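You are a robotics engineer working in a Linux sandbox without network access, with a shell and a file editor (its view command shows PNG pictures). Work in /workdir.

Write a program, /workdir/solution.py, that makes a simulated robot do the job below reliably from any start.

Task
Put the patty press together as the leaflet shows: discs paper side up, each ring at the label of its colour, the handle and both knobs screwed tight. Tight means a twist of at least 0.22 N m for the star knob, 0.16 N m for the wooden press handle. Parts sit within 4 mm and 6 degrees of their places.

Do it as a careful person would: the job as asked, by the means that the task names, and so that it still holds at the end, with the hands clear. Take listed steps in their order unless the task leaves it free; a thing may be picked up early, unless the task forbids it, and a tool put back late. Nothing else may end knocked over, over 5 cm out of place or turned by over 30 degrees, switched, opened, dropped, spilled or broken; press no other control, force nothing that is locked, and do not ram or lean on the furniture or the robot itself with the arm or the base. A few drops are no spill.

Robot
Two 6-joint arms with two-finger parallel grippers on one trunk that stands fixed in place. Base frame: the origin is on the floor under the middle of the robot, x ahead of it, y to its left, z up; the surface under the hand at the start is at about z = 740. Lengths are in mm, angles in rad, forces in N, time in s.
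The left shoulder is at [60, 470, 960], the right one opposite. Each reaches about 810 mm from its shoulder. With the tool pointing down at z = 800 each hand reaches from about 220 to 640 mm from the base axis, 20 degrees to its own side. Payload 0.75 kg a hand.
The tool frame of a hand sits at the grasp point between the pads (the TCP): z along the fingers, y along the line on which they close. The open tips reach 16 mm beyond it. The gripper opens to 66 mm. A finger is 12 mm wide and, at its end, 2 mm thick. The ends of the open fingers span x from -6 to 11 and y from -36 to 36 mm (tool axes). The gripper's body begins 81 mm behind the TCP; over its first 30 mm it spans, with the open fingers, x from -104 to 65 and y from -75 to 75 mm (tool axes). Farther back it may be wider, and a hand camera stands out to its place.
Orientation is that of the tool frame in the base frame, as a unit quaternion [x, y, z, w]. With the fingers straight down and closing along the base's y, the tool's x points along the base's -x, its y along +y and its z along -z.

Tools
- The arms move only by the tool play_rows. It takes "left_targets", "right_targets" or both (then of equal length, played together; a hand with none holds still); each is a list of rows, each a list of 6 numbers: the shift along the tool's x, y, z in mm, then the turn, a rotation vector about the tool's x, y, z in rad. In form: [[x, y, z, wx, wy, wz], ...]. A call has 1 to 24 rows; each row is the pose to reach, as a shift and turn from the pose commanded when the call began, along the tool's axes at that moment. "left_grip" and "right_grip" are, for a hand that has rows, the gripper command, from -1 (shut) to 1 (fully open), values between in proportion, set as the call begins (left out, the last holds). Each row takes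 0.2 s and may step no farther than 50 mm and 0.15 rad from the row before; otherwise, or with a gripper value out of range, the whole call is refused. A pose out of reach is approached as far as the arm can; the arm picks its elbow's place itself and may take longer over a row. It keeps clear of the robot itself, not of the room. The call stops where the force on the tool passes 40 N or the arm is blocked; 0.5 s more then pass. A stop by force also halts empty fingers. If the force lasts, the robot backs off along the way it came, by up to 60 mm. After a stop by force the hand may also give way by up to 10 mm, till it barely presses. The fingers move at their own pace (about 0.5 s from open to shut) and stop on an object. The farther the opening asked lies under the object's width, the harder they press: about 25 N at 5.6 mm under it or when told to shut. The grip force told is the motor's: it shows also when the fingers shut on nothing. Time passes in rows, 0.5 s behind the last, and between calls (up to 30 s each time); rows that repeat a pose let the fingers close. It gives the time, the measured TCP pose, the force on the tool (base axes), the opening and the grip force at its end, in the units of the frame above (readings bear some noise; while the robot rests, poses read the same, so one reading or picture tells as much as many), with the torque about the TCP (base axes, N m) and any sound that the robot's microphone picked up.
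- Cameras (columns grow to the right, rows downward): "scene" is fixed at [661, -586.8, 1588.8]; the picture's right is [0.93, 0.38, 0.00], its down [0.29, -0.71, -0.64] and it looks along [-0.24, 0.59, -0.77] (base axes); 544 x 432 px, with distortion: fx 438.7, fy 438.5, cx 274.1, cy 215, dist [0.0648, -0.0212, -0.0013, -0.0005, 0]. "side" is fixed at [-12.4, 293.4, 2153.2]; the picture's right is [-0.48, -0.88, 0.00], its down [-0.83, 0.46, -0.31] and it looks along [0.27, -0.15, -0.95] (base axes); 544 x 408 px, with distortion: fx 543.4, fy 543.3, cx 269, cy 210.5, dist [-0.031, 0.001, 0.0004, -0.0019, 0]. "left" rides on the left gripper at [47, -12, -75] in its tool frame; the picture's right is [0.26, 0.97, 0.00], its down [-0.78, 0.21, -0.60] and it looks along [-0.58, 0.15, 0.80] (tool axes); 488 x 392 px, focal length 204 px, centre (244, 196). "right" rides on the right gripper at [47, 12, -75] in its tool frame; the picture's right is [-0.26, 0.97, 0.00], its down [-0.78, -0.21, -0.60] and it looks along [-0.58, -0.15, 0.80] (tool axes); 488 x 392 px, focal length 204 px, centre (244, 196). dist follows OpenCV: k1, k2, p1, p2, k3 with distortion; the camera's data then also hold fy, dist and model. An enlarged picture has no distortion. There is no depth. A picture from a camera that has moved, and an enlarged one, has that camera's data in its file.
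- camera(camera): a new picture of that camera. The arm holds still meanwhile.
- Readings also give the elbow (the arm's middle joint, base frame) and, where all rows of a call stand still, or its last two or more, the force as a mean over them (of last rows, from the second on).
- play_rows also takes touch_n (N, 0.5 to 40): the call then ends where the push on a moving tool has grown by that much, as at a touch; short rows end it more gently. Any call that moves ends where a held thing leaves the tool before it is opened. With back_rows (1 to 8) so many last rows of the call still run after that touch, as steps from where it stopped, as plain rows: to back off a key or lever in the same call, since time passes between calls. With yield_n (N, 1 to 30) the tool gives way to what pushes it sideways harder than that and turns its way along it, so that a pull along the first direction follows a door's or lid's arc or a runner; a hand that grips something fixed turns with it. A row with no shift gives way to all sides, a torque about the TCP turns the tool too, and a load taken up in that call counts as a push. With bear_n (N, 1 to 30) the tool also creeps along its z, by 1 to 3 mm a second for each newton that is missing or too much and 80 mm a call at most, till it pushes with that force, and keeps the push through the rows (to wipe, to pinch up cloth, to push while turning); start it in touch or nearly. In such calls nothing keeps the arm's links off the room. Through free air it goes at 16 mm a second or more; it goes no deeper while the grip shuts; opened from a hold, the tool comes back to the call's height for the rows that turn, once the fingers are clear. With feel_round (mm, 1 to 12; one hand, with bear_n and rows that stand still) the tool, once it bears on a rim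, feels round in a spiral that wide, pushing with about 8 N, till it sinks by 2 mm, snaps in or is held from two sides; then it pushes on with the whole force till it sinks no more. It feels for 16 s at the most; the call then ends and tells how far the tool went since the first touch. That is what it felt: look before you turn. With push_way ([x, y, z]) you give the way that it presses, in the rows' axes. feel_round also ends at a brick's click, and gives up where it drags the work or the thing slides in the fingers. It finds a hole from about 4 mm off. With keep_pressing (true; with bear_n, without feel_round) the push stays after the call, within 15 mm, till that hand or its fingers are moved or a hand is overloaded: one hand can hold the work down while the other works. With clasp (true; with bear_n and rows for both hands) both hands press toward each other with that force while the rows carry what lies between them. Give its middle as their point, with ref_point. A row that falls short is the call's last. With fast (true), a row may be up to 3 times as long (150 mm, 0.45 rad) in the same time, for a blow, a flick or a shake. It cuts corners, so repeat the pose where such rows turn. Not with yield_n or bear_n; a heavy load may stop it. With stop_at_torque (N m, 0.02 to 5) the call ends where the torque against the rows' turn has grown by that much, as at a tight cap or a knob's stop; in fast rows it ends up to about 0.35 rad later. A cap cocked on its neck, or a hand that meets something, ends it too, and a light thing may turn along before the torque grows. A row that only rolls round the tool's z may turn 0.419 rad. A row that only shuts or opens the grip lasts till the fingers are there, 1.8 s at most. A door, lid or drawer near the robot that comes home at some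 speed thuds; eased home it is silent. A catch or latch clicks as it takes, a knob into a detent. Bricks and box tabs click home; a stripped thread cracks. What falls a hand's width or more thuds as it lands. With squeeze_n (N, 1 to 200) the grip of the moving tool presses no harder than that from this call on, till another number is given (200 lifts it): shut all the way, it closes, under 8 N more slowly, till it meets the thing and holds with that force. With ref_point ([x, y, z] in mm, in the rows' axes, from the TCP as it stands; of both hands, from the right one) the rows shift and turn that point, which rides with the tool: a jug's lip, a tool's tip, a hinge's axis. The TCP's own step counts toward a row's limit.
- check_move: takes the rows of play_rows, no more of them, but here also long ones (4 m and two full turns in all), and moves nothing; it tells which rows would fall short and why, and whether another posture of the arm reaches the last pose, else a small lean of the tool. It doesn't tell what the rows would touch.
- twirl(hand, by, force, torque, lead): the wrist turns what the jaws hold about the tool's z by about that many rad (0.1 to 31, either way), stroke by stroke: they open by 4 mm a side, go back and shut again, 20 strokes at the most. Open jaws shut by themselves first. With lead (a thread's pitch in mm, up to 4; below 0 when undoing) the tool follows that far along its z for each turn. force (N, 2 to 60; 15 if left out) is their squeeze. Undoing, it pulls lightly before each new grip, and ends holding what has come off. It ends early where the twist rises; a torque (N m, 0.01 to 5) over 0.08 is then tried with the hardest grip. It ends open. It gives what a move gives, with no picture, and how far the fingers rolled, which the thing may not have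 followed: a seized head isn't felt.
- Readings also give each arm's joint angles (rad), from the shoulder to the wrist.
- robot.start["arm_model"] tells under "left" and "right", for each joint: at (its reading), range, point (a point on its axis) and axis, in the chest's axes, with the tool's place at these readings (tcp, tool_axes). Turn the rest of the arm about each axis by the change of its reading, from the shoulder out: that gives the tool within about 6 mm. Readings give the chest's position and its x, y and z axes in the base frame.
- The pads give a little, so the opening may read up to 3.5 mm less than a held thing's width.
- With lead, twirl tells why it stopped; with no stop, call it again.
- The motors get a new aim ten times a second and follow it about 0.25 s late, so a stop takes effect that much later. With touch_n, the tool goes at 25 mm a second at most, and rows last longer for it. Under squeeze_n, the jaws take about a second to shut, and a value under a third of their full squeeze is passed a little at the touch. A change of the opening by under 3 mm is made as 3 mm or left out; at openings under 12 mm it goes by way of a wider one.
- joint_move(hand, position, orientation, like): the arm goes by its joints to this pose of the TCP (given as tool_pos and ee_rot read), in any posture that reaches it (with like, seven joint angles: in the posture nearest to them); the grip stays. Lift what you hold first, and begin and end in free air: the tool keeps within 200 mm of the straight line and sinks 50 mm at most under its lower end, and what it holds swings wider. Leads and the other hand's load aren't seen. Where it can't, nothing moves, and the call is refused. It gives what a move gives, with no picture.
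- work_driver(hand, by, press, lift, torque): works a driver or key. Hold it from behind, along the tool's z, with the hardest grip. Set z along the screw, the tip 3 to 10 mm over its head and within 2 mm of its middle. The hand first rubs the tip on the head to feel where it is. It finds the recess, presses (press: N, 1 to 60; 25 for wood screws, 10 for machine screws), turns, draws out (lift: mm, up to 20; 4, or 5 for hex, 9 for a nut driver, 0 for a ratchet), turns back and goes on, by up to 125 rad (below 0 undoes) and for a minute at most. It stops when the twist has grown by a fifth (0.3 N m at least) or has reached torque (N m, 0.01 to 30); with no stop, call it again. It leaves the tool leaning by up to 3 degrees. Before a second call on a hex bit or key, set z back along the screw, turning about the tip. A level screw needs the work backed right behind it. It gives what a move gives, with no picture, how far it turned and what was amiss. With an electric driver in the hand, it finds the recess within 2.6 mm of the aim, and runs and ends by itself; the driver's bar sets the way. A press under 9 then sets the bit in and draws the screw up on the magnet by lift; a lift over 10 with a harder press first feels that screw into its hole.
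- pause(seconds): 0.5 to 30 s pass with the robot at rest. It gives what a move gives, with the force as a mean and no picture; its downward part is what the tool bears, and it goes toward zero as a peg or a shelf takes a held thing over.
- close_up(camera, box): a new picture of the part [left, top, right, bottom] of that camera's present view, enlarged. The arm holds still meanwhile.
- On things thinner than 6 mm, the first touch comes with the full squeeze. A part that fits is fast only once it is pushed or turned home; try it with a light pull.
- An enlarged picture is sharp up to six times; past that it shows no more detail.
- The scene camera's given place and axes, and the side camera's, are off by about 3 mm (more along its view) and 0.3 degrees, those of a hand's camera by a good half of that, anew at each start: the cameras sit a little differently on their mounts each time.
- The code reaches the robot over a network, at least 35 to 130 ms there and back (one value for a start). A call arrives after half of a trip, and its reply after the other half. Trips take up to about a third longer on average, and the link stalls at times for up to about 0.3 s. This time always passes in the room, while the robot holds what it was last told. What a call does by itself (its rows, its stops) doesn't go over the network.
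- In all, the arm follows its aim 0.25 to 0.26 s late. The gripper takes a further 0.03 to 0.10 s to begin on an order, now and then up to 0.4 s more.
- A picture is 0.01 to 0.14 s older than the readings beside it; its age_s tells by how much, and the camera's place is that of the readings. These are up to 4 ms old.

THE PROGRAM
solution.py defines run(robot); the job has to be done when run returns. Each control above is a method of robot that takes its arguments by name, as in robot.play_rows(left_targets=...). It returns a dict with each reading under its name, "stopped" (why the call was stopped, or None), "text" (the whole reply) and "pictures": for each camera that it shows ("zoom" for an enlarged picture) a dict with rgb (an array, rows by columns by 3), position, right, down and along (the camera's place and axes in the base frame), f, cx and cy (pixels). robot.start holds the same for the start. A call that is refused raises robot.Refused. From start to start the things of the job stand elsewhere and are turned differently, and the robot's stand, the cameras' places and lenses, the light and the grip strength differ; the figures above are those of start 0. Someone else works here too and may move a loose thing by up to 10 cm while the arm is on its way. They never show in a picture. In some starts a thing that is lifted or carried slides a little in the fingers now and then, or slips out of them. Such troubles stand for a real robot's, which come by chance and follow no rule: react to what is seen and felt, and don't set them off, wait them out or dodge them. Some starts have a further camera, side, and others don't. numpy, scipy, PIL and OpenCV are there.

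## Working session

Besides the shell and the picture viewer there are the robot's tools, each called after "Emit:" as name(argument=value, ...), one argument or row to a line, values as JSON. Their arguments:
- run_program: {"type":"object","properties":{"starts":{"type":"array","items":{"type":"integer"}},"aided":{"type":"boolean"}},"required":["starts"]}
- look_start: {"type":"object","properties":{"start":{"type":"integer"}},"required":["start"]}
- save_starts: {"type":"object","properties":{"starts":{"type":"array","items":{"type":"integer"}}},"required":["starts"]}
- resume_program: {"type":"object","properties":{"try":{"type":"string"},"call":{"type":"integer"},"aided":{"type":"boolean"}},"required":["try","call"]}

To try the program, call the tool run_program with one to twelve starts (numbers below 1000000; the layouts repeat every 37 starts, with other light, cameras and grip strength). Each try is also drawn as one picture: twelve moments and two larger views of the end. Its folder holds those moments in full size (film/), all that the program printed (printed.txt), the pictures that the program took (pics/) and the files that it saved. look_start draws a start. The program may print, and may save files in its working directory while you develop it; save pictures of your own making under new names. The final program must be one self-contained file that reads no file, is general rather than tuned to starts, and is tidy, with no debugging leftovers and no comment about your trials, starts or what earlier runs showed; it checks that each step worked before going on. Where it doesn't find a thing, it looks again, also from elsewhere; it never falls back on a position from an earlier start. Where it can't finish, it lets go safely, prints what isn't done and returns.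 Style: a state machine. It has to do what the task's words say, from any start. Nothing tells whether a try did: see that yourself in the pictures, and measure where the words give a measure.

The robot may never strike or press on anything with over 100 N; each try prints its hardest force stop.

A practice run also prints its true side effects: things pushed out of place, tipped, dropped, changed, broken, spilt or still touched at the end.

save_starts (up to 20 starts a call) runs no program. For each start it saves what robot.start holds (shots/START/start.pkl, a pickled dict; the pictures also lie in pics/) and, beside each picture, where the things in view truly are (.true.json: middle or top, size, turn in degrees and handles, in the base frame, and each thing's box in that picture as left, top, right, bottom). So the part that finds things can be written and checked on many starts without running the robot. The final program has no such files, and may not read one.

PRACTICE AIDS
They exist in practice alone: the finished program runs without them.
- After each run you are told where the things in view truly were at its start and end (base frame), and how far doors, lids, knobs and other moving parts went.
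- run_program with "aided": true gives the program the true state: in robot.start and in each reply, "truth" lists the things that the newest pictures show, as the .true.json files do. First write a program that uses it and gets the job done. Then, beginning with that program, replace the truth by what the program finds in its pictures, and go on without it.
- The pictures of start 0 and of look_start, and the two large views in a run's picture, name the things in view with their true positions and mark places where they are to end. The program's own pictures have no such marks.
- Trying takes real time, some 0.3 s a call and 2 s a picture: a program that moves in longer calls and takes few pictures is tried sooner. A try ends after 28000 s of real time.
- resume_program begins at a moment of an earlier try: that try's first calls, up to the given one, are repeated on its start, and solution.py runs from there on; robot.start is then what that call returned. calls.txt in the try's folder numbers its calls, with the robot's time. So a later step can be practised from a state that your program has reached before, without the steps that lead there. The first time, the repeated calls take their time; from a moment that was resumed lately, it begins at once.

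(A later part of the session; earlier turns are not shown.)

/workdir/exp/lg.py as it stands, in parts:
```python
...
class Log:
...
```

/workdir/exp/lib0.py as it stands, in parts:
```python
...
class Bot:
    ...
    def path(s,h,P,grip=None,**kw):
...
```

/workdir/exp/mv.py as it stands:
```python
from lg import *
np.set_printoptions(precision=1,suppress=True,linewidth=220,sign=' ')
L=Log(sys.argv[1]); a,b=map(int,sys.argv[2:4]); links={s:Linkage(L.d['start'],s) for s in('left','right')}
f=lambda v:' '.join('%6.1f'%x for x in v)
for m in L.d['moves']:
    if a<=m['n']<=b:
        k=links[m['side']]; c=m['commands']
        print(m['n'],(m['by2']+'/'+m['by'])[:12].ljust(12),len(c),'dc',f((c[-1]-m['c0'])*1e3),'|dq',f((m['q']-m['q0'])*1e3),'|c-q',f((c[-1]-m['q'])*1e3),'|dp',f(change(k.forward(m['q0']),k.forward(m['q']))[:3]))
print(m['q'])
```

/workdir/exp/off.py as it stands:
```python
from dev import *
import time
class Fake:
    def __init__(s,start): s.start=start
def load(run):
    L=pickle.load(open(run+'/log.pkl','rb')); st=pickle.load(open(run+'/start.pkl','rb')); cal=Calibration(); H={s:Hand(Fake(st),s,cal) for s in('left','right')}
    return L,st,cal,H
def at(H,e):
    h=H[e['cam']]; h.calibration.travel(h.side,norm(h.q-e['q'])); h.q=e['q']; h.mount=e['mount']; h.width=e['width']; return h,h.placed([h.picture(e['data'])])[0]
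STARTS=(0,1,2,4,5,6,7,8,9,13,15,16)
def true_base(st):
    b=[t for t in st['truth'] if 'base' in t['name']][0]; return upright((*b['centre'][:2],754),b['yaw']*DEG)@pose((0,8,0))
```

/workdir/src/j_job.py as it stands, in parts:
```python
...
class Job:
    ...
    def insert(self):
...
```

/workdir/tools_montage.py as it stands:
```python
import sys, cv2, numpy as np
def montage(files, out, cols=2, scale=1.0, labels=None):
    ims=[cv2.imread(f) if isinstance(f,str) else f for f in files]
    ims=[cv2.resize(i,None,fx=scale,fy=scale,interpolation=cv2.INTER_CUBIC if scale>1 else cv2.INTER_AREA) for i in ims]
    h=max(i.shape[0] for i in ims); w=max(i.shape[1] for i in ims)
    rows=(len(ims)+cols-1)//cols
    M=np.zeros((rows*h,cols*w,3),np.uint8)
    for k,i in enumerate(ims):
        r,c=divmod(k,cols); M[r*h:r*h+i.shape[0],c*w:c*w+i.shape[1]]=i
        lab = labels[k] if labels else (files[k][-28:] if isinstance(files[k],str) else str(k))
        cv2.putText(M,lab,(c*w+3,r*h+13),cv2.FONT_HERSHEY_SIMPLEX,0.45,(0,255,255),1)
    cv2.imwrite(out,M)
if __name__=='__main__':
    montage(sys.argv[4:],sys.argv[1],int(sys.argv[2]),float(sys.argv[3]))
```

```bash
cd /workdir && cat src/c_fit.py src/b_shapes.py src/e_kin.py
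```

```text
# ---------------------------------------------------------------------------
# Fitting a shape to pictures
# ---------------------------------------------------------------------------

class Picture:
    """A picture of a hand's camera; `place` is the camera's pose in the frame that fits are made in."""

    def __init__(self, data, place):
        self.f, self.middle = float(data["f"]), np.array([data["cx"], data["cy"]], float) - 0.5
        self.rgb, self.place = np.ascontiguousarray(data["rgb"]), place
        self.size = np.array(self.rgb.shape[1::-1])
        self.smooth = cv2.GaussianBlur(self.rgb.astype(np.float32), (0, 0), 0.7)
        self.covered = np.zeros(self.rgb.shape[:2], np.uint8)

    def table(self):
        """The colour of the blue table top in this picture's light."""
        colours = self.smooth[::4, ::4].reshape(-1, 3) + 4
        blue = (colours[:, 2] > 1.2 * colours[:, 0]) & (colours[:, 1] > 1.1 * colours[:, 0])
        return np.median(colours[blue], axis=0) if blue.sum() > 50 else np.array([85.0, 108.0, 125.0])

    def project(self, points):
        local = apply(inv(self.place), points)
        return self.middle + self.f * local[..., :2] / np.maximum(local[..., 2:], 1e-3)

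    def rays(self, pixels):
        flat = (np.asarray(pixels, float) - self.middle) / self.f
        return np.concatenate([flat, np.ones_like(flat[..., :1])], -1) @ self.place[:3, :3].T

    def shows(self, pixels, border=3):
        inside = ((pixels >= border) & (pixels <= self.size - 1 - border)).all(-1)
        spot = np.clip(np.round(pixels), 0, self.size - 1).astype(int)
        return inside & (self.covered[spot[..., 1], spot[..., 0]] == 0)

    def sample(self, pixels, image=None):
        pixels = np.clip(pixels, -1e4, 1e4).astype(np.float32)
        return cv2.remap(self.smooth if image is None else image, pixels[..., 0], pixels[..., 1],
                         cv2.INTER_LINEAR, borderMode=cv2.BORDER_REPLICATE)

    def cover(self, points):
        """Masks what lies behind the convex hull of points."""
        points = points[(points - self.place[:3, 3]) @ self.place[:3, 2] > 2]
        if len(points):
            corners = np.clip(self.project(points), -8000, 8000).astype(np.int32)
            cv2.fillConvexPoly(self.covered, cv2.convexHull(corners), 1)


class Outline:
    """The edge points of a shape that one picture can show, with their directions in the picture."""

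    def __init__(self, picture, shape, T, others=()):
        eye = picture.place[:3, 3]
        own_eye = apply(inv(T), eye)
        rows = shape.edges(own_eye)
        points = apply(T, rows[:, :3])
        keep = ~shape.hides(rows[:, :3], own_eye)
        self.whole = rows[keep, 12].sum()
        keep &= picture.shows(picture.project(points)) & ((points - eye) @ picture.place[:3, 2] > 15)
        for other, place, margin in others:
            back = inv(place)
            keep &= ~other.hides(apply(back, points), apply(back, eye), margin)
        rows, points = rows[keep], points[keep]
        self.picture, self.local, self.tint, self.weight = picture, rows[:, :3], rows[:, 9:12], rows[:, 12]
        self.pixels = picture.project(points)
        self.along = unit(picture.project(points + 0.1 * rows[:, 3:6] @ T[:3, :3].T) - self.pixels)
        normal = self.along[:, ::-1] * (1, -1)
        outward = picture.project(points + 0.1 * rows[:, 6:9] @ T[:3, :3].T) - self.pixels
        self.normal = normal * np.where((normal * outward).sum(1) < 0, -1, 1)[:, None]

    def contrast(self, rise):
        """How well changes of colour per pixel, a row for each point, suit its edge."""
        size = norm(rise, axis=-1)
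        tinted = np.abs(self.tint).sum(1) > 0
        wanted = np.einsum("nsc,nc->ns", rise, self.tint)
        return size, np.where(tinted[:, None], np.clip(3 * wanted, 0, size), size)

    def candidates(self, reach, most=4):
        """Offsets along the normals at which the picture has edges, and the edges' worth."""
        steps = np.arange(-reach - 1.5, reach + 1.6, 0.5)
        spots = self.pixels[:, None] + steps[:, None] * self.normal[:, None]
        profile = sum(self.picture.sample(spots + k * self.along[:, None]) for k in (-1.5, -0.5, 0.5, 1.5)) / 4
        size, suits = self.contrast(profile[:, 2:] - profile[:, :-2])
        before, here, after = size[:, :-2], size[:, 1:-1], size[:, 2:]
        peak = (here >= before) & (here > after) & self.picture.shows(spots[:, 2:-2], 1)
        worth = np.where(peak, np.maximum(suits[:, 1:-1] - 1.5, 0), 0)
        worth = worth / (worth + 6) * (0.25 + 0.75 * here / np.maximum(here, cv2.dilate(here, np.ones((1, 13))) + 1e-6))
        offset = steps[2:-2] + 0.25 * (before - after) / np.minimum(before - 2 * here + after, -1e-6)
        best = np.argsort(-worth * np.exp(-(steps[2:-2] / (1.5 * reach)) ** 2), axis=1)[:, :most]
        return np.take_along_axis(offset, best, 1), np.take_along_axis(worth, best, 1)

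    def slopes(self, T):
        """Change of each point's offset per shift and turn of the shape."""
        points = apply(T, self.local)
        axes = self.picture.place[:3, :3]
        local = (points - self.picture.place[:3, 3]) @ axes
        depth = local[:, 2:]
        grad = np.hstack([self.normal, -(self.normal * local[:, :2]).sum(1, keepdims=True) / depth])
        grad = (self.picture.f * grad / depth) @ axes.T
        return np.hstack([grad, np.cross(points - T[:3, 3], grad)])


@dataclass
class Fit:
    """A pose with the covariance of its shift and turn."""
    T: np.ndarray
    spread: np.ndarray
    support: float = 0.0    # share of the edge points in view that lie on an edge of the picture
    count: float = 0.0      # number of those
    shown: float = 0.0      # share of the edge points that are in view


DAMPING = np.diag([0, 0, 0, 1500, 1500, 1500])


def refine(pictures, shape, prior, start=None, others=(), reach=6.0):
    """Moves the shape from start (else from the prior fit) till its edges lie on the pictures' edges."""
    stiffness = np.linalg.inv(prior.spread)
    T = prior.T if start is None else start
    widest = min(p.f for p in pictures)
    for wide in [w for w in (reach, reach / 2, reach / 4) if w > 2.5] + [2.5, 2.0]:
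        outlines = [o for o in (Outline(p, shape, T, others) for p in pictures) if len(o.local)]
        if sum(len(o.local) for o in outlines) < 8:
            return Fit(prior.T, prior.spread)
        scales = [(o.picture.f / widest if wide > 2.5 else 1.0) for o in outlines]
        found = [o.candidates(round(2 * wide * s) / 2) for o, s in zip(outlines, scales)]
        for blur in (0.6, 0.45, 0.35, 0.3):
            normal, pull = stiffness.copy(), -stiffness @ change(prior.T, T)
            support = total = 0.0
            for outline, scale, (offset, worth) in zip(outlines, scales, found):
                moved = ((outline.picture.project(apply(T, outline.local)) - outline.pixels) * outline.normal).sum(1)
                miss = offset - moved[:, None]
                width = blur * wide * scale
                belief = worth * np.exp(-0.5 * (miss / width) ** 2)
                share = belief / (belief.sum(1, keepdims=True) + 0.15) * outline.weight[:, None]
                slopes = outline.slopes(T)
                noise = 4 * width ** 2
                normal += (slopes * share.sum(1)[:, None]).T @ slopes / noise
                pull += slopes.T @ (share * miss).sum(1) / noise
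                support += ((belief.max(1) > 0.08) * outline.weight).sum()
                total += outline.weight.sum()
            T = changed(T, np.linalg.solve(normal + DAMPING, pull))
    return Fit(T, np.linalg.inv(normal), support / total, support, total / sum(o.whole for o in outlines))


def sweep(picture, shape, starts, reach, others=(), most=3):
    """Slides each start's outline over the picture and returns the best placed poses."""
    rises = [cv2.Sobel(picture.smooth, cv2.CV_32F, *d, scale=0.125) for d in ((1, 0), (0, 1))]
    stride = max(1.5, reach / 14)
    rises = [cv2.GaussianBlur(r, (0, 0), stride / 2) * (0.5 + stride / 2) for r in rises]
    steps = np.arange(-reach, reach + 0.1, stride)
    shifts = np.stack(np.meshgrid(steps, steps), -1).reshape(-1, 2)
    found = []
    for T in starts:
        outline = Outline(picture, shape, T, others)
        if len(outline.local) < 8:
            continue
        every = slice(None, None, len(outline.local) // 160 + 1)
        outline.tint, weight, normal = outline.tint[every], outline.weight[every], outline.normal[every]
        spots = outline.pixels[every, None] + shifts
        across = sum(picture.sample(spots, r) * normal[:, None, k, None] for k, r in enumerate(rises))
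        suits = outline.contrast(across)[1]
        worth = np.where(picture.shows(spots, 1), suits / (suits + 8), 0.15)
        score = (weight @ worth / weight.sum()).reshape(len(steps), -1)
        score = (score * (score >= cv2.dilate(score, np.ones((5, 5))))).ravel()
        middle = outline.pixels.mean(0)
        for k in np.argsort(-score)[:most]:
            turn = swing(*unit(picture.rays([middle, middle + shifts[k]])))
            found.append((score[k], turned(T, turn, picture.place[:3, 3])))
    found.sort(key=lambda f: -f[0])
    return [T for _, T in found[:most]]


# ---------------------------------------------------------------------------
# Shapes: solids that hide things, and edges that pictures show
# ---------------------------------------------------------------------------

class Shape:
    def __init__(self):
        self.tubes, self.boxes, self.flanks, self.rows = [], [], [], []

    def edge(self, points, tangents, across, tint=None, weight=1.0):
        """Edge points; tint is the change of colour that is expected along `across`."""
        points = np.asarray(points, float)
        parts = [points, tangents, across, (0, 0, 0) if tint is None else tint]
        self.rows.append(np.hstack([np.broadcast_to(p, points.shape) for p in parts]
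                                   + [np.full((len(points), 1), weight)]))
        return self

    def line(self, a, b, across, spacing=3.0, **how):
        a, b = np.array(a, float), np.array(b, float)
        count = max(2, int(norm(b - a) / spacing))
        share = (np.arange(count)[:, None] + 1) / (count + 1)
        return self.edge(a + share * (b - a), unit(b - a), across, **how)

    def rectangle(self, x0, x1, y0, y1, z, **how):
        self.line((x0, y0, z), (x1, y0, z), -EY, **how).line((x0, y1, z), (x1, y1, z), EY, **how)
        return self.line((x0, y0, z), (x0, y1, z), -EX, **how).line((x1, y0, z), (x1, y1, z), EX, **how)

    def circle(self, radius, z, x=0.0, count=72, **how):
        angle = np.arange(count) * 2 * math.pi / count
        out = np.stack([np.cos(angle), np.sin(angle), 0 * angle], 1)
        return self.edge(radius * out + (x, 0, z), np.cross(UP, out), out, **how)

    def flank(self, r0, z0, r1, z1, x=0.0, spacing=2.0, tint=(0, 0, 0), weight=1.0):
        """The outline of a cone or cylinder, which depends on where it is seen from."""
        count = max(1, int(math.hypot(z1 - z0, r1 - r0) / spacing))
        for share in (np.arange(count) + 0.5) / count:
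            self.flanks.append((x, r0 + share * (r1 - r0), z0 + share * (z1 - z0),
                                (r1 - r0) / (z1 - z0), *tint, weight))
        return self

    def tube(self, inner, outer, z0, z1, x=0.0):
        self.tubes.append((x, inner, outer, z0, z1))
        return self

    def box(self, low, high):
        self.boxes.append((np.array(low, float), np.array(high, float)))
        return self

    def edges(self, eye):
        """Rows of point, tangent, across, tint and weight, as seen from eye."""
        rows = list(self.rows)
        if self.flanks:
            flanks = np.array(self.flanks)
            x, radius, z, slope = flanks.T[:4]
            middle = np.stack([x, 0 * x, z], 1)
            sight = eye - middle
            cosine = (radius + slope * sight[:, 2]) / np.maximum(norm(sight[:, :2], axis=1), 1e-6)
            for sign in (1, -1):
                angle = np.arctan2(sight[:, 1], sight[:, 0]) + sign * np.arccos(np.clip(cosine, -1, 1))
                out = np.stack([np.cos(angle), np.sin(angle), 0 * angle], 1)
                rows.append(np.hstack([middle + radius[:, None] * out, unit(slope[:, None] * out + UP),
                                       out, flanks[:, 4:]])[np.abs(cosine) < 0.95])
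        return np.vstack(rows)

    def hides(self, points, eye, margin=-0.3):
        """Which points lie behind the shape, grown by margin (all in its own frame)."""
        ray = eye - points
        ray = np.where(np.abs(ray) < 1e-9, 1e-9, ray)
        hidden = np.zeros(len(points), bool)
        for low, high in self.boxes:
            a, b = (low - margin - points) / ray, (high + margin - points) / ray
            hidden |= np.minimum(np.maximum(a, b).min(1), 1) > np.maximum(np.minimum(a, b).max(1), 0)
        square = (ray[:, :2] ** 2).sum(1)
        for x, inner, outer, z0, z1 in self.tubes:
            off = points[:, :2] - (x, 0)
            nearest = -(off * ray[:, :2]).sum(1) / square
            miss = (off ** 2).sum(1) - nearest ** 2 * square
            half = np.sqrt(np.maximum((outer + margin) ** 2 - miss, 0) / square)
            bore = np.sqrt(np.maximum(max(inner - margin, 0) ** 2 * (inner > 0) - miss, 0) / square)
            a, b = (z0 - margin - points[:, 2]) / ray[:, 2], (z1 + margin - points[:, 2]) / ray[:, 2]
            enter = np.maximum(np.maximum(np.minimum(a, b), nearest - half), 0)
            leave = np.minimum(np.minimum(np.maximum(a, b), nearest + half), 1)
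            hidden |= (leave > enter) & ((enter < nearest - bore) | (leave > nearest + bore))
        return hidden

    def skin(self, spacing):
        """Points all over the surface."""
        def steps(low, high):
            return np.linspace(low, high, max(2, math.ceil((high - low) / spacing) + 1))

        points = []
        for low, high in self.boxes:
            grid = np.stack(np.meshgrid(*map(steps, low, high)), -1).reshape(-1, 3)
            points.append(grid[((grid == low) | (grid == high)).any(1)])
        for x, inner, outer, z0, z1 in self.tubes:
            ends = [(radius, z) for radius in steps(inner, outer)[:-1] for z in (z0, z1)]
            for radius, z in ends + [(outer, z) for z in steps(z0, z1)]:
                angle = steps(0, 2 * math.pi * radius)[1:] / max(radius, 1e-6)
                points.append(np.stack([x + radius * np.cos(angle), radius * np.sin(angle), z + 0 * angle], 1))
        return np.vstack(points)

# ---------------------------------------------------------------------------
# Arm kinematics
# ---------------------------------------------------------------------------

class Linkage:
    """A six-joint arm with a spherical wrist. Joint angles are those of a right arm."""

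    def __init__(self, start, side):
        model = start["arm_model"][side]
        used = [0, 1, 3, 4, 5, 6]
        points = np.array(model["point"], float) + start["chest position"]
        self.signs = np.array([-1, 1, 1, -1, 1, -1] if side == "left" else [1] * 6)
        self.limits = np.sort(np.array(model["range"])[used] * self.signs[:, None], axis=1)
        self.shoulder, upper = points[1], points[3] - points[1]
        self.upper, self.fore = norm(upper), norm(points[5] - points[3])
        self.hand = norm(np.array(model["tcp"]) + start["chest position"] - points[5])
        self.crook = math.atan2(norm(upper[:2]), upper[2]) - model["at"][1]
        self.used = used

    def angles(self, reading):
        return np.array(reading)[self.used] * self.signs

    def forward(self, q):
        waist = rot(q[0] * UP)
        elbow = self.shoulder + self.upper * waist @ rot((q[1] + self.crook) * EY) @ UP
        R = waist @ rot((q[1] + q[2]) * EY)
        wrist = elbow + self.fore * R[:, 2]
        R = R @ rot(q[3] * UP) @ rot(q[4] * EY) @ rot(q[5] * UP)
        return pose(wrist + self.hand * R[:, 2], R)

    def wrist(self, T):
        return T[:3, 3] - self.hand * T[:3, 2]

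    def slopes(self, q):
        """Shift and turn of the tool per turn of each joint."""
        here = self.forward(q)
        return np.stack([change(here, self.forward(q + step)) for step in 1e-5 * np.eye(6)], 1) / 1e-5

    def inverse(self, T):
        """Joint angles with the elbow up and the wrist bent down; out of reach, the arm is straight."""
        reach = self.wrist(T) - self.shoulder
        span = norm(reach)
        cosine = min(1.0, (span ** 2 - self.upper ** 2 - self.fore ** 2) / (2 * self.upper * self.fore))
        bend = math.acos(cosine)
        lift = (math.atan2(norm(reach[:2]), reach[2]) - self.crook
                - math.atan2(self.fore * math.sin(bend), self.upper + self.fore * cosine))
        waist, elbow = heading(reach), bend + self.crook
        W = (rot(waist * UP) @ rot((lift + elbow) * EY)).T @ T[:3, :3]
        return np.array([waist, lift, elbow, math.atan2(W[1, 2], W[0, 2]),
                         math.acos(np.clip(W[2, 2], -1, 1)), math.atan2(W[2, 1], -W[2, 0])])

    def slack(self, q):
        """How far (rad) a posture is from the joints' ends and from postures that are hard to steer."""
        ends = min((q - self.limits[:, 0]).min(), (self.limits[:, 1] - q).min())
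        return min(3 * (ends - 0.008), (q[2] - self.crook - 0.28) * 0.55, (q[4] - 0.1) * 0.75, 1.9 - abs(q[3]))
```

```bash
cd /workdir && n=$(grep -n "plan.*" runs/028_start3/notes.txt | tail -8); echo "$n"; awk '/approach bar/{f=1} f' runs/028_start3/notes.txt | cut -c1-170 | head -90
```

```text
273:   plan left 53 6.7 5.5 [782.1 323.9 758. ] None
302:   plan right 0 0.0 0.0 [ 564.2 -284.8  763. ] [384. -48. 740.]
323:   plan left 23 0.2 1.3 [384.8 -47.3 763. ] None
352:   plan right 23 0.3 0.7 [ 616.1 -247.8  763. ] None
381:   plan left 53 3.9 6.8 [437.1  48.8 752. ] None
416:   plan left 48 2.2 10.4 [439.7  47.9 752. ] None
451:   plan right 48 3.5 10.1 [441.8  47.5 752. ] None
490:   plan left 53 6.9 10.2 [442.9  49.7 752. ] None
[789] approach bar t=835 cpu=78 real=976
   fit145 track_base base sup 0.93 n 241 [ 0.8  0.3  0.2  0.3 -0.2 -0. ]
[797] grasp bar t=852 cpu=80 real=989
      come_down_to 6 calls [-1.2  0.3 -1.1  0.1  0.3 -0.4]
   fit146 locate bar sup 0.99 n 254 [ 1.1 -0.1 -0.1 -0.1  0.5 -0.2]
      at [438.8  48.8 740. ] [   0.9 -119.3  -14. ] err [-1.2 -1.2  0. ] tilt 0
      lower 9 calls [-1.2  0.3 -0.3  0.3  0.4 -0.6] [   1.1 -118.    -4.9] 0.3 0.9 0.8 0.6 1.0 0.9 0.5 1.3 1.2 
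   fit147 see_held bar sup 0.97 n 176 [-0.6 -0.1  0.4  0.8 -0.3 -1.1]
      held [ 9.2 -0.2 16.1] w 33.7 err [-0.7 -1.8  0.3] tilt 1
[819] carry bar t=872 cpu=80 real=1005
   fit148 see_held bar sup 0.96 n 173 [ 0.4 -0.2 -0.5 -0.1  0.1  0.1]
      held [ 9.6 -0.3 15.6] w 33.7 err [-2.3 -1.6  0.6] tilt 2
   fit149 track_base base sup 0.00 n 0 [0. 0. 0. 0. 0. 0.]
      base err [-1. -1.  0.] tilt 0 | held err [-1.3 -1.6  0.6] tilt 2
   fit150 see_held bar sup 0.97 n 175 [ 0.3 -0.  -0.4  0.1  0.  -0.1]
      held [ 9.9 -0.3 15.2] w 33.7 err [-1.8 -0.7  0.4] tilt 1
   fit151 track_base base sup 0.00 n 0 [0. 0. 0. 0. 0. 0.]
      base err [-1. -1.  0.] tilt 0 | held err [-1.8 -0.7  1.4] tilt 1
   TROUBLE the base is hidden from the camera
[827] recover bar t=878 cpu=81 real=1014
[828] carry bar t=879 cpu=81 real=1015
   STOP 829 stopped in row 5 (left hand): the force on the tool passed its limit at 40 N (the readings are from after the stop); the commanded pose is now the measured on
   TROUBLE stopped in row 5 (left hand): the force on the tool passed its limit at 40 N (the readings are from after the stop); the commanded pose is now the measured one
[830] recover bar t=882 cpu=81 real=1020
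[831] carry bar t=882 cpu=81 real=1022
   fit152 see_held bar sup 0.98 n 175 [-0.8  0.2  0.1 -0.9 -0.6  0.4]
      held [ 9.1 -0.1 15.3] w 33.7 err [-1.2 -1.2  0.6] tilt 2
   fit153 track_base base sup 0.00 n 0 [0. 0. 0. 0. 0. 0.]
[835] set_down bar t=886 cpu=83 real=1031
      come_down_to 5 calls [ 0.5 -1.1  3.  -0.2 -0.4 -0.5]
   fit154 see_held bar sup 0.96 n 175 [-0.4  0.1  0.6  0.2 -0.   0. ]
      held [ 8.7 -0.  15.9] w 33.7 err [-1.6 -1.8 -0.1] tilt 1
      lower 7 calls [-1.   0.9 -1.3  0.5 -0.9 -0.2] [   1.6 -118.2  -13.7] 1.1 1.7 0.9 1.0 1.0 1.1 1.3 
[858] choose bar t=907 cpu=83 real=1051
   plan left 48 2.2 10.4 [439.7  47.9 752. ] None
[858] approach bar t=907 cpu=83 real=1051
   fit155 track_base base sup 0.91 n 239 [ 0.5  0.2  0.2  0.2 -0.1 -0. ]
[862] grasp bar t=911 cpu=86 real=1057
      come_down_to 6 calls [-1.3  0.8 -2.   0.2  0.3 -0.3]
   fit156 locate bar sup 1.00 n 222 [-0.1  0.1 -0.2 -0.1  0.3  0.1]
      at [440.2  48.1 740. ] [   1.3 -117.9  -14. ] err [-0.8 -1.9 -0. ] tilt 0
      lower 8 calls [0.8 0.2 0.4 0.1 0.2 0.1] [   1.6 -118.7   -5.5] 1.2 0.6 1.2 0.5 1.1 0.6 0.5 0.9 
   fit157 see_held bar sup 0.96 n 194 [ 0.1 -0.2 -0.2  0.8 -0.3 -0.8]
      held [ 9.1 -0.2 16.4] w 33.7 err [-0.8 -1.7  0.8] tilt 1
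[883] carry bar t=930 cpu=86 real=1074
   fit158 see_held bar sup 0.95 n 190 [ 0.2  0.1 -0.2 -0.2 -0.   0.2]
      held [ 9.3 -0.1 16.3] w 33.7 err [-1.6 -1.4  0.1] tilt 1
   fit159 track_base base sup 0.00 n 0 [0. 0. 0. 0. 0. 0.]
      base err [-0.8 -1.2  0. ] tilt 0 | held err [-1.6 -1.4  0.1] tilt 1
   fit160 see_held bar sup 0.96 n 191 [ 0.3 -0.2 -0.6  0.1  0.  -0.3]
      held [ 9.5 -0.3 15.6] w 33.7 err [-2.  -0.1  0.8] tilt 1
   fit161 track_base base sup 0.00 n 0 [0. 0. 0. 0. 0. 0.]
      base err [-0.8 -1.2  0. ] tilt 0 | held err [-2.  -0.1  0.8] tilt 1
   TROUBLE the base is hidden from the camera
[891] recover bar t=937 cpu=86 real=1082
[892] carry bar t=938 cpu=86 real=1083
   STOP 893 stopped in row 5 (left hand): the force on the tool passed its limit at 40 N (the readings are from after the stop); the commanded pose is now the measured on
   TROUBLE stopped in row 5 (left hand): the force on the tool passed its limit at 40 N (the readings are from after the stop); the commanded pose is now the measured one
[894] recover bar t=940 cpu=86 real=1087
[895] carry bar t=941 cpu=86 real=1090
   fit162 see_held bar sup 0.97 n 194 [-0.1  0.1 -0.4 -0.6 -0.3  0.8]
      held [ 9.4 -0.3 15.2] w 33.7 err [-1.3 -0.9  0.3] tilt 2
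   fit163 track_base base sup 0.00 n 0 [0. 0. 0. 0. 0. 0.]
[899] set_down bar t=945 cpu=89 real=1100
      come_down_to 5 calls [ 1.  -1.5  3.8 -0.5 -0.3  0.1]
   fit164 see_held bar sup 0.96 n 194 [-0.5  0.2  0.8 -0.  -0.1  0.2]
      held [ 8.9 -0.  16. ] w 33.7 err [-1.7 -1.2 -0. ] tilt 1
      lower 7 calls [-1.6  0.5 -1.   0.3 -0.6 -0.6] [   1.5 -116.3  -14. ] 2.1 0.4 0.9 0.3 0.5 1.1 1.7 
[922] choose bar t=966 cpu=89 real=1126
   plan right 48 3.5 10.1 [441.8  47.5 752. ] None
[922] approach bar t=966 cpu=89 real=1126
   fit165 track_base base sup 0.89 n 170 [ 0.9  0.3  1.  -0.  -0.2  0. ]
[930] grasp bar t=985 cpu=92 real=1141
      come_down_to 6 calls [-0.4 -0.4 -1.3 -0.1  0.1  0.1]
   fit166 locate bar sup 1.00 n 222 [-0.1  1.   0.9 -0.1  0.4 -0.2]
      at [442.3  48.4 740.1] [   0.8 -116.   -13.9] err [-0.7 -0.6  0.1] tilt 0
      lower 8 calls [-0.2 -0.1  0.5 -0.1  0.2 -0.1] [   0.6 -115.8   -5.6] 0.7 0.5 0.6 0.3 0.2 0.4 0.3 0.3 
   fit167 see_held bar sup 0.95 n 195 [-0.6  0.   0.2 -0.6 -0.3  0.7]
      held [ 9.1  0.1 16.4] w 33.7 err [-0.3 -0.2  0.4] tilt 0
[951] carry bar t=1004 cpu=92 real=1158
   fit168 see_held bar sup 0.91 n 188 [ 0.2  0.1 -0.5  0.3 -0.  -0.2]
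      held [ 9.3  0.2 15.9] w 33.7 err [-0.5 -0.6  0.2] tilt 1
   fit169 track_base base sup 0.00 n 0 [0. 0. 0. 0. 0. 0.]
      base err [-0.7 -1.1  0. ] tilt 0 | held err [-0.5 -0.6  0.2] tilt 1
   fit170 see_held bar sup 0.90 n 184 [-0.1  0.1 -0.1 -0.5 -0.1  0.4]
      held [ 9.1  0.3 15.9] w 33.7 err [0.3 0.1 1.2] tilt 1
   fit171 track_base base sup 0.00 n 0 [0. 0. 0. 0. 0. 0.]
      base err [-0.7 -1.1  0. ] tilt 0 | held err [0.3 0.1 1.2] tilt 1
   TROUBLE the base is hidden from the camera
[959] recover bar t=1010 cpu=92 real=1167
```

```bash
cd /workdir && ./py exp/lg.py 028_start3 148 149 150 151 169 171 && ./py exp/mv.py 028_start3 819 831 | cut -c1-220; ./py - <<'E'
import sys; sys.path.insert(0,'exp')
from lg import *
L=Log('028_start3')
for m in L.d['moves']:
    if 819<=m['n']<=833: print(m['n'],m['by2'],m['by'],m['F'],m['M'],m['q'])
E
```

```text
819 travel/follo 10 dc   69.0  -79.6 -419.8  450.5  308.2 -487.7 |dq   67.7  -80.1 -397.9  451.9  309.8 -482.0 |c-q    1.2  -44.4  -24.0  -10.7    6.1   -4.4 |dp   57.5   -8.5  136.8
820 follow/ancho 1 dc   -1.2   22.3   16.8    3.6   -6.8    4.4 |dq    0.0   -0.2    0.1    4.0    0.2    3.9 |c-q   -0.0  -21.9   -7.3  -11.1   -1.0   -3.9 |dp   -0.0    0.4   -0.5
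823 travel/follo 7 dc   43.0  308.4 -541.0   93.3  167.0 -201.0 |dq   42.3  308.9 -546.9   96.0  173.1 -208.1 |c-q    0.7  -22.5   -1.5  -13.8   -7.1    3.2 |dp   67.2  -11.4  -13.0
824 follow/ancho 1 dc   -0.7   -1.4   -5.8    6.0    5.6   -3.2 |dq    0.1    0.4    4.0    0.2   -0.3    0.0 |c-q   -0.1  -24.3  -11.3   -7.9   -1.3   -0.0 |dp   -0.5    0.4   -1.7
827 recover/anch 1 dc    0.1    0.5    4.0    0.2   -0.3    0.0 |dq    0.2    0.3    0.1    3.2    0.0    0.1 |c-q   -0.2  -24.2   -7.4  -10.9   -1.5   -0.1 |dp    0.2    0.5   -0.7
828 travel/follo 14 dc -118.1 -319.2  969.6 -488.9 -491.1  609.0 |dq  -17.4  -19.1  148.3  -50.0  -76.6   74.9 |c-q -100.9 -324.2  813.9 -449.8 -416.1  533.9 |dp  -16.8   -4.0  -32.0
829 send/anchor  1 dc   97.6  297.2 -814.8  440.2  413.2 -533.9 |dq    3.3    3.4   -6.2    2.1    1.8    0.0 |c-q   -3.3  -27.0   -1.0   -9.6   -2.8   -0.0 |dp    2.0    1.4   -0.3
830 recover/anch 1 dc    3.3    3.4   -6.2    2.1    1.8    0.0 |dq   -0.0   -0.6    1.5   -0.2   -0.2    1.9 |c-q    0.0  -22.9   -8.7   -7.3   -0.8   -1.9 |dp   -0.2    0.1   -0.1
831 travel/follo 14 dc -100.7 -299.7  819.7 -438.8 -414.7  532.1 |dq -100.3 -308.7  816.9 -442.0 -417.1  534.1 |c-q   -0.4  -14.0   -5.9   -4.1    1.5   -3.8 |dp -106.8   20.7  -49.2
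[ 0.  -0.4  2.1  0.   1.4  0. ]
819 travel follow [ 2.6 -1.3 -9. ] [-0.08 -0.14  0.22] [-0.54  0.71  1.24 -1.    1.01  1.68]
820 follow anchor [ 4.4 -2.2 -0.6] [ 0.1   0.12 -0.25] [-0.54  0.71  1.24 -0.99  1.01  1.68]
823 travel follow [-15.3   8.3  -2.1] [-0.1   0.09 -0.02] [-0.49  1.02  0.69 -0.9   1.19  1.47]
824 follow anchor [ 8.5 -3.2 -0.9] [ 0.06  0.21 -0.19] [-0.49  1.02  0.69 -0.9   1.19  1.47]
827 recover anchor [ 4.2 -1.5 -0.7] [ 0.01  0.2  -0.19] [-0.49  1.02  0.69 -0.89  1.19  1.47]
828 travel follow [14.9 -7.2 -1.9] [ 0.32 -0.02 -0.25] [-0.51  1.    0.84 -0.94  1.11  1.55]
829 send anchor [14.9 -7.2 -1.9] [ 0.32 -0.02 -0.25] [-0.51  1.    0.84 -0.94  1.11  1.55]
830 recover anchor [-1.3  0.4 -0.7] [-0.03 -0.17  0.19] [-0.51  1.    0.84 -0.94  1.11  1.55]
831 travel follow [1.4 0.2 0.8] [-0.01  0.1  -0.3 ] [-0.61  0.69  1.66 -1.39  0.69  2.08]
832 follow anchor [-2.6  2.4 -1.6] [-0.12  0.19 -0.14] [-0.61  0.69  1.66 -1.38  0.69  2.08]
```

View /workdir/tmp/m.png

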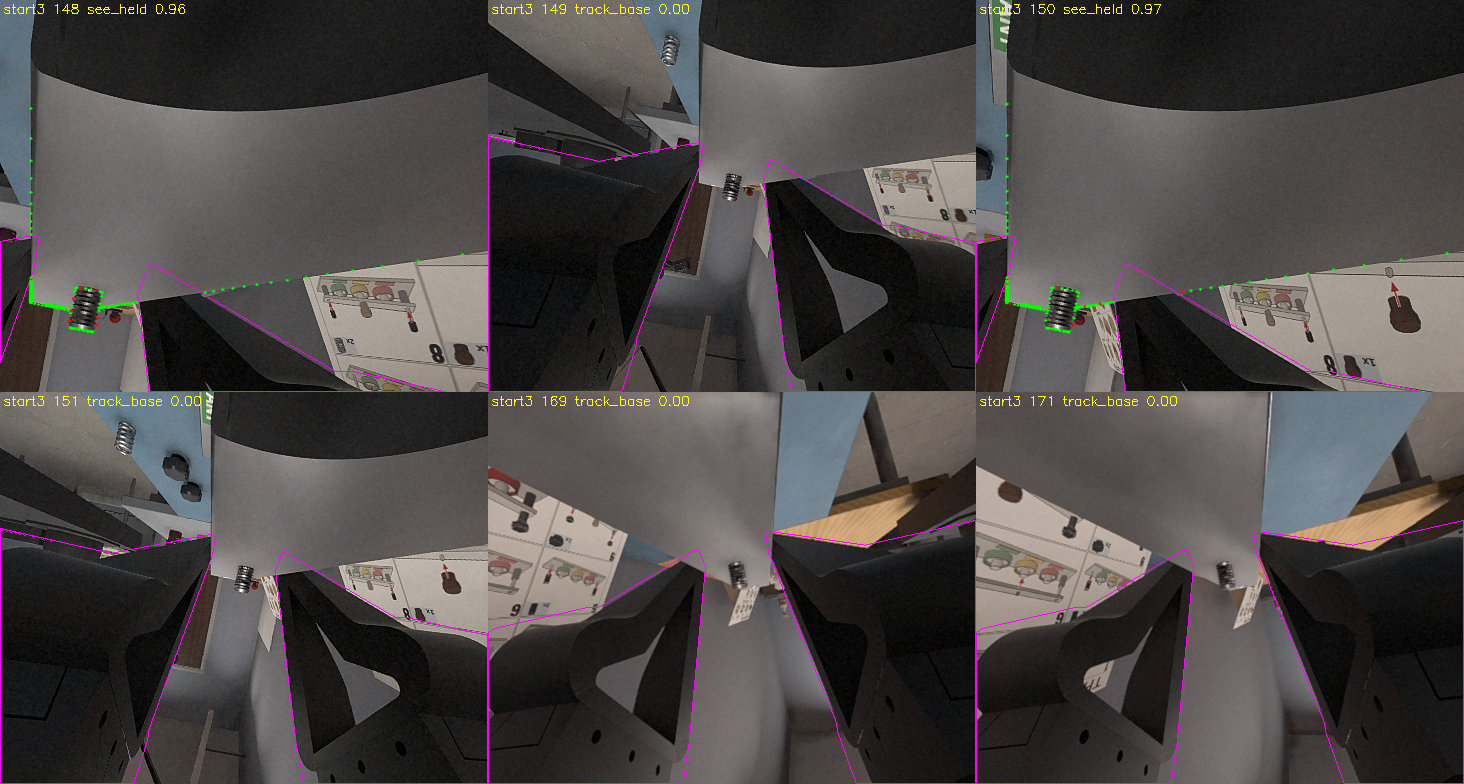

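```bash
cd /workdir && ls exp shots | tr '\n' ' '; cat exp/dev.py exp/t49.py; grep -l "plan_move" exp/*.py
```

```text
exp: calib.py e10.py e11.py e12.py e13.py e14.py e3.py e4.py e5.py e6.py e7.py e8.py e9.py ik2.py iksim.py lg.py lib0.py lib1.py lib2.py lib3.py mv.py off.py plot.py show.py spy.py t1.py t10.py t11.py t12.py t13.py t14.py t15.py t16.py t17.py t18.py t19.py t2.py t20.py t21.py t22.py t23.py t24.py t25.py t26.py t27.py t28.py t29.py t3.py t30.py t31.py t32.py t33.py t34.py t35.py t36.py t37.py t38.py t39.py t4.py t40.py t41.py t42.py t43.py t44.py t45.py t46.py t47.py t48.py t49.py t5.py t6.py t7.py t8.py t9.py v0.py  shots: 0 1 10 11 12 13 14 15 16 17 18 19 2 3 4 5 6 7 8 9 from lg import *
import time
for r,n in (('026_start3',749),('026_start7',1096)):
    L=Log(r); job=L.job(n); t=time.time(); job.slot=None; st=job.choose(); print(st,time.time()-t, job.move and (job.move.pick.lean,job.move.cost,job.move.spot is None))
    for s in job.world.slots[12:]:
        if s.twist: print(s.name,[(p.hand.side,p.lean,round(p.span/DEG),round(p.cost,1)) for p in (plan_strokes(h,s.kind,job.world.place_of(s),job.world.room()) for h in job.hands)])
exp/t27.pycat: exp/dev.py: No such file or directory
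```

```bash
cd /workdir && cat py; cat exp/t27.py; cat dev.py | head -60
```

```text
#!/bin/bash
PYTHONPATH=/workdir:/workdir/exp:$PYTHONPATH exec python3 "$@"
from off import *
OUT=pickle.load(open('tmp/survey.pkl','rb'))
KINDS=[DISC,*RINGS.values(),FOLLOWER,SLEEVE,BAR,HANDLE,SPRING,KNOB]
for n in map(int,sys.argv[1:]):
    pics,truth,B=OUT[n]; [setattr(p,"covered",p.covered.copy()) for p in pics]; L,st,cal,H=load(f'runs/014_start{n}'); cal.put_base(true_base(st),1,.01); w=World(cal); hands=list(H.values())
    for i in (0,1,4,5): w.leaflet.take_in(pics[i])
    for t in truth[1:]:
        k=[k for k in KINDS if all(x in t['name'].split() for x in k.name.split())][0]; w.things.append(Thing(k,upright((*t['centre'][:2],740),t['yaw']*DEG)))
    for p in pics[:4]:
        w.mask(p)
        for th in sightings(p,[KNOB,HANDLE],False):
            if th.merit>.3 and not any(th.overlaps(o) for o in w.things): w.things.append(th)
    [w.ground.take_in(p) for p in pics]; out=[]; t0=time.time()
    for slot in w.slots:
        c=[t for t in w.things if t.kind is slot.kind]
        if not c: out.append('MISSING'); continue
        th=min(c,key=lambda t:norm(t.middle-w.place_of(slot)[:3,3])); s=slot.kind.name[:4]+':'
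        for hop in range(4):
            m=plan_move(w,hands,th,slot)
            if not np.isfinite(m.cost): s+='FAIL(%d,%d)'%(len(ways(hands,th.kind,th.T,w.room(th))),len(ways(hands,th.kind,w.place_of(slot),w.room(th),True))); break
            s+='%s%d(%.1f,%.1f)'%(m.pick.hand.side[0],m.pick.lean,m.pick.cost,m.put.cost)
            if m.spot is None: break
            th.T=m.spot; s+='>'
        w.things.remove(th); slot.filled=True
        if slot.twist and m.pick:
            lean,a,span=plan_strokes(m.pick.hand,slot.kind,w.place_of(slot),w.room(slot)); s+='[%s,%d]'%(lean,span/DEG)
        out.append(s)
    print(n,*out,'%.0fs'%(time.time()-t0),flush=True)
"""development helpers: loads the sources into one namespace"""
import glob, json, pickle, sys, os
for _f in sorted(glob.glob('/workdir/src/[a-y]_*.py')): exec(compile(open(_f).read(),_f,'exec'))
from tools_montage import montage
np.set_printoptions(precision=2, suppress=True, linewidth=200)
def loadpic(f):
    j=json.load(open(f.replace('.png','.json'))); j['rgb']=cv2.imread(f)[:,:,::-1].copy(); return j
def draw(p,items,scale=2,gamma=0.8,crop=None):
    im=(255*(p.rgb/255.)**gamma).astype(np.uint8)[:,:,::-1].copy()
    im=cv2.resize(im,None,fx=scale,fy=scale,interpolation=cv2.INTER_CUBIC)
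    cs,_=cv2.findContours(p.covered,cv2.RETR_LIST,cv2.CHAIN_APPROX_SIMPLE)
    cv2.polylines(im,[((c+.5)*scale).astype(np.int32) for c in cs],True,(255,0,255),1)
    allp=[]
    for it in items:
        o=Outline(p,it[0],it[1],it[2] if len(it)>2 else ())
        if not len(o.local): continue
        off,w=o.candidates(2.0); ok=(w*np.exp(-.5*(off/.6)**2)).max(1)>0.08
        for u,g in zip(o.pixels,ok): cv2.circle(im,tuple(((u+.5)*scale*16-8).astype(int)),14,(0,255,0) if g else (0,0,255),-1,cv2.LINE_AA,4)
        allp.append(o.pixels)
    if crop and allp:
        c=(np.vstack(allp).mean(0)*scale).astype(int); c=np.clip(c,crop//2,np.array(im.shape[1::-1])-crop//2)
        im=im[c[1]-crop//2:c[1]+crop//2,c[0]-crop//2:c[0]+crop//2].copy()
    return im
def tool_of(r,h): return pose(r[h+'_tool_pos'],Rotation.from_quat(r[h+'_ee_rot']).as_matrix())
```

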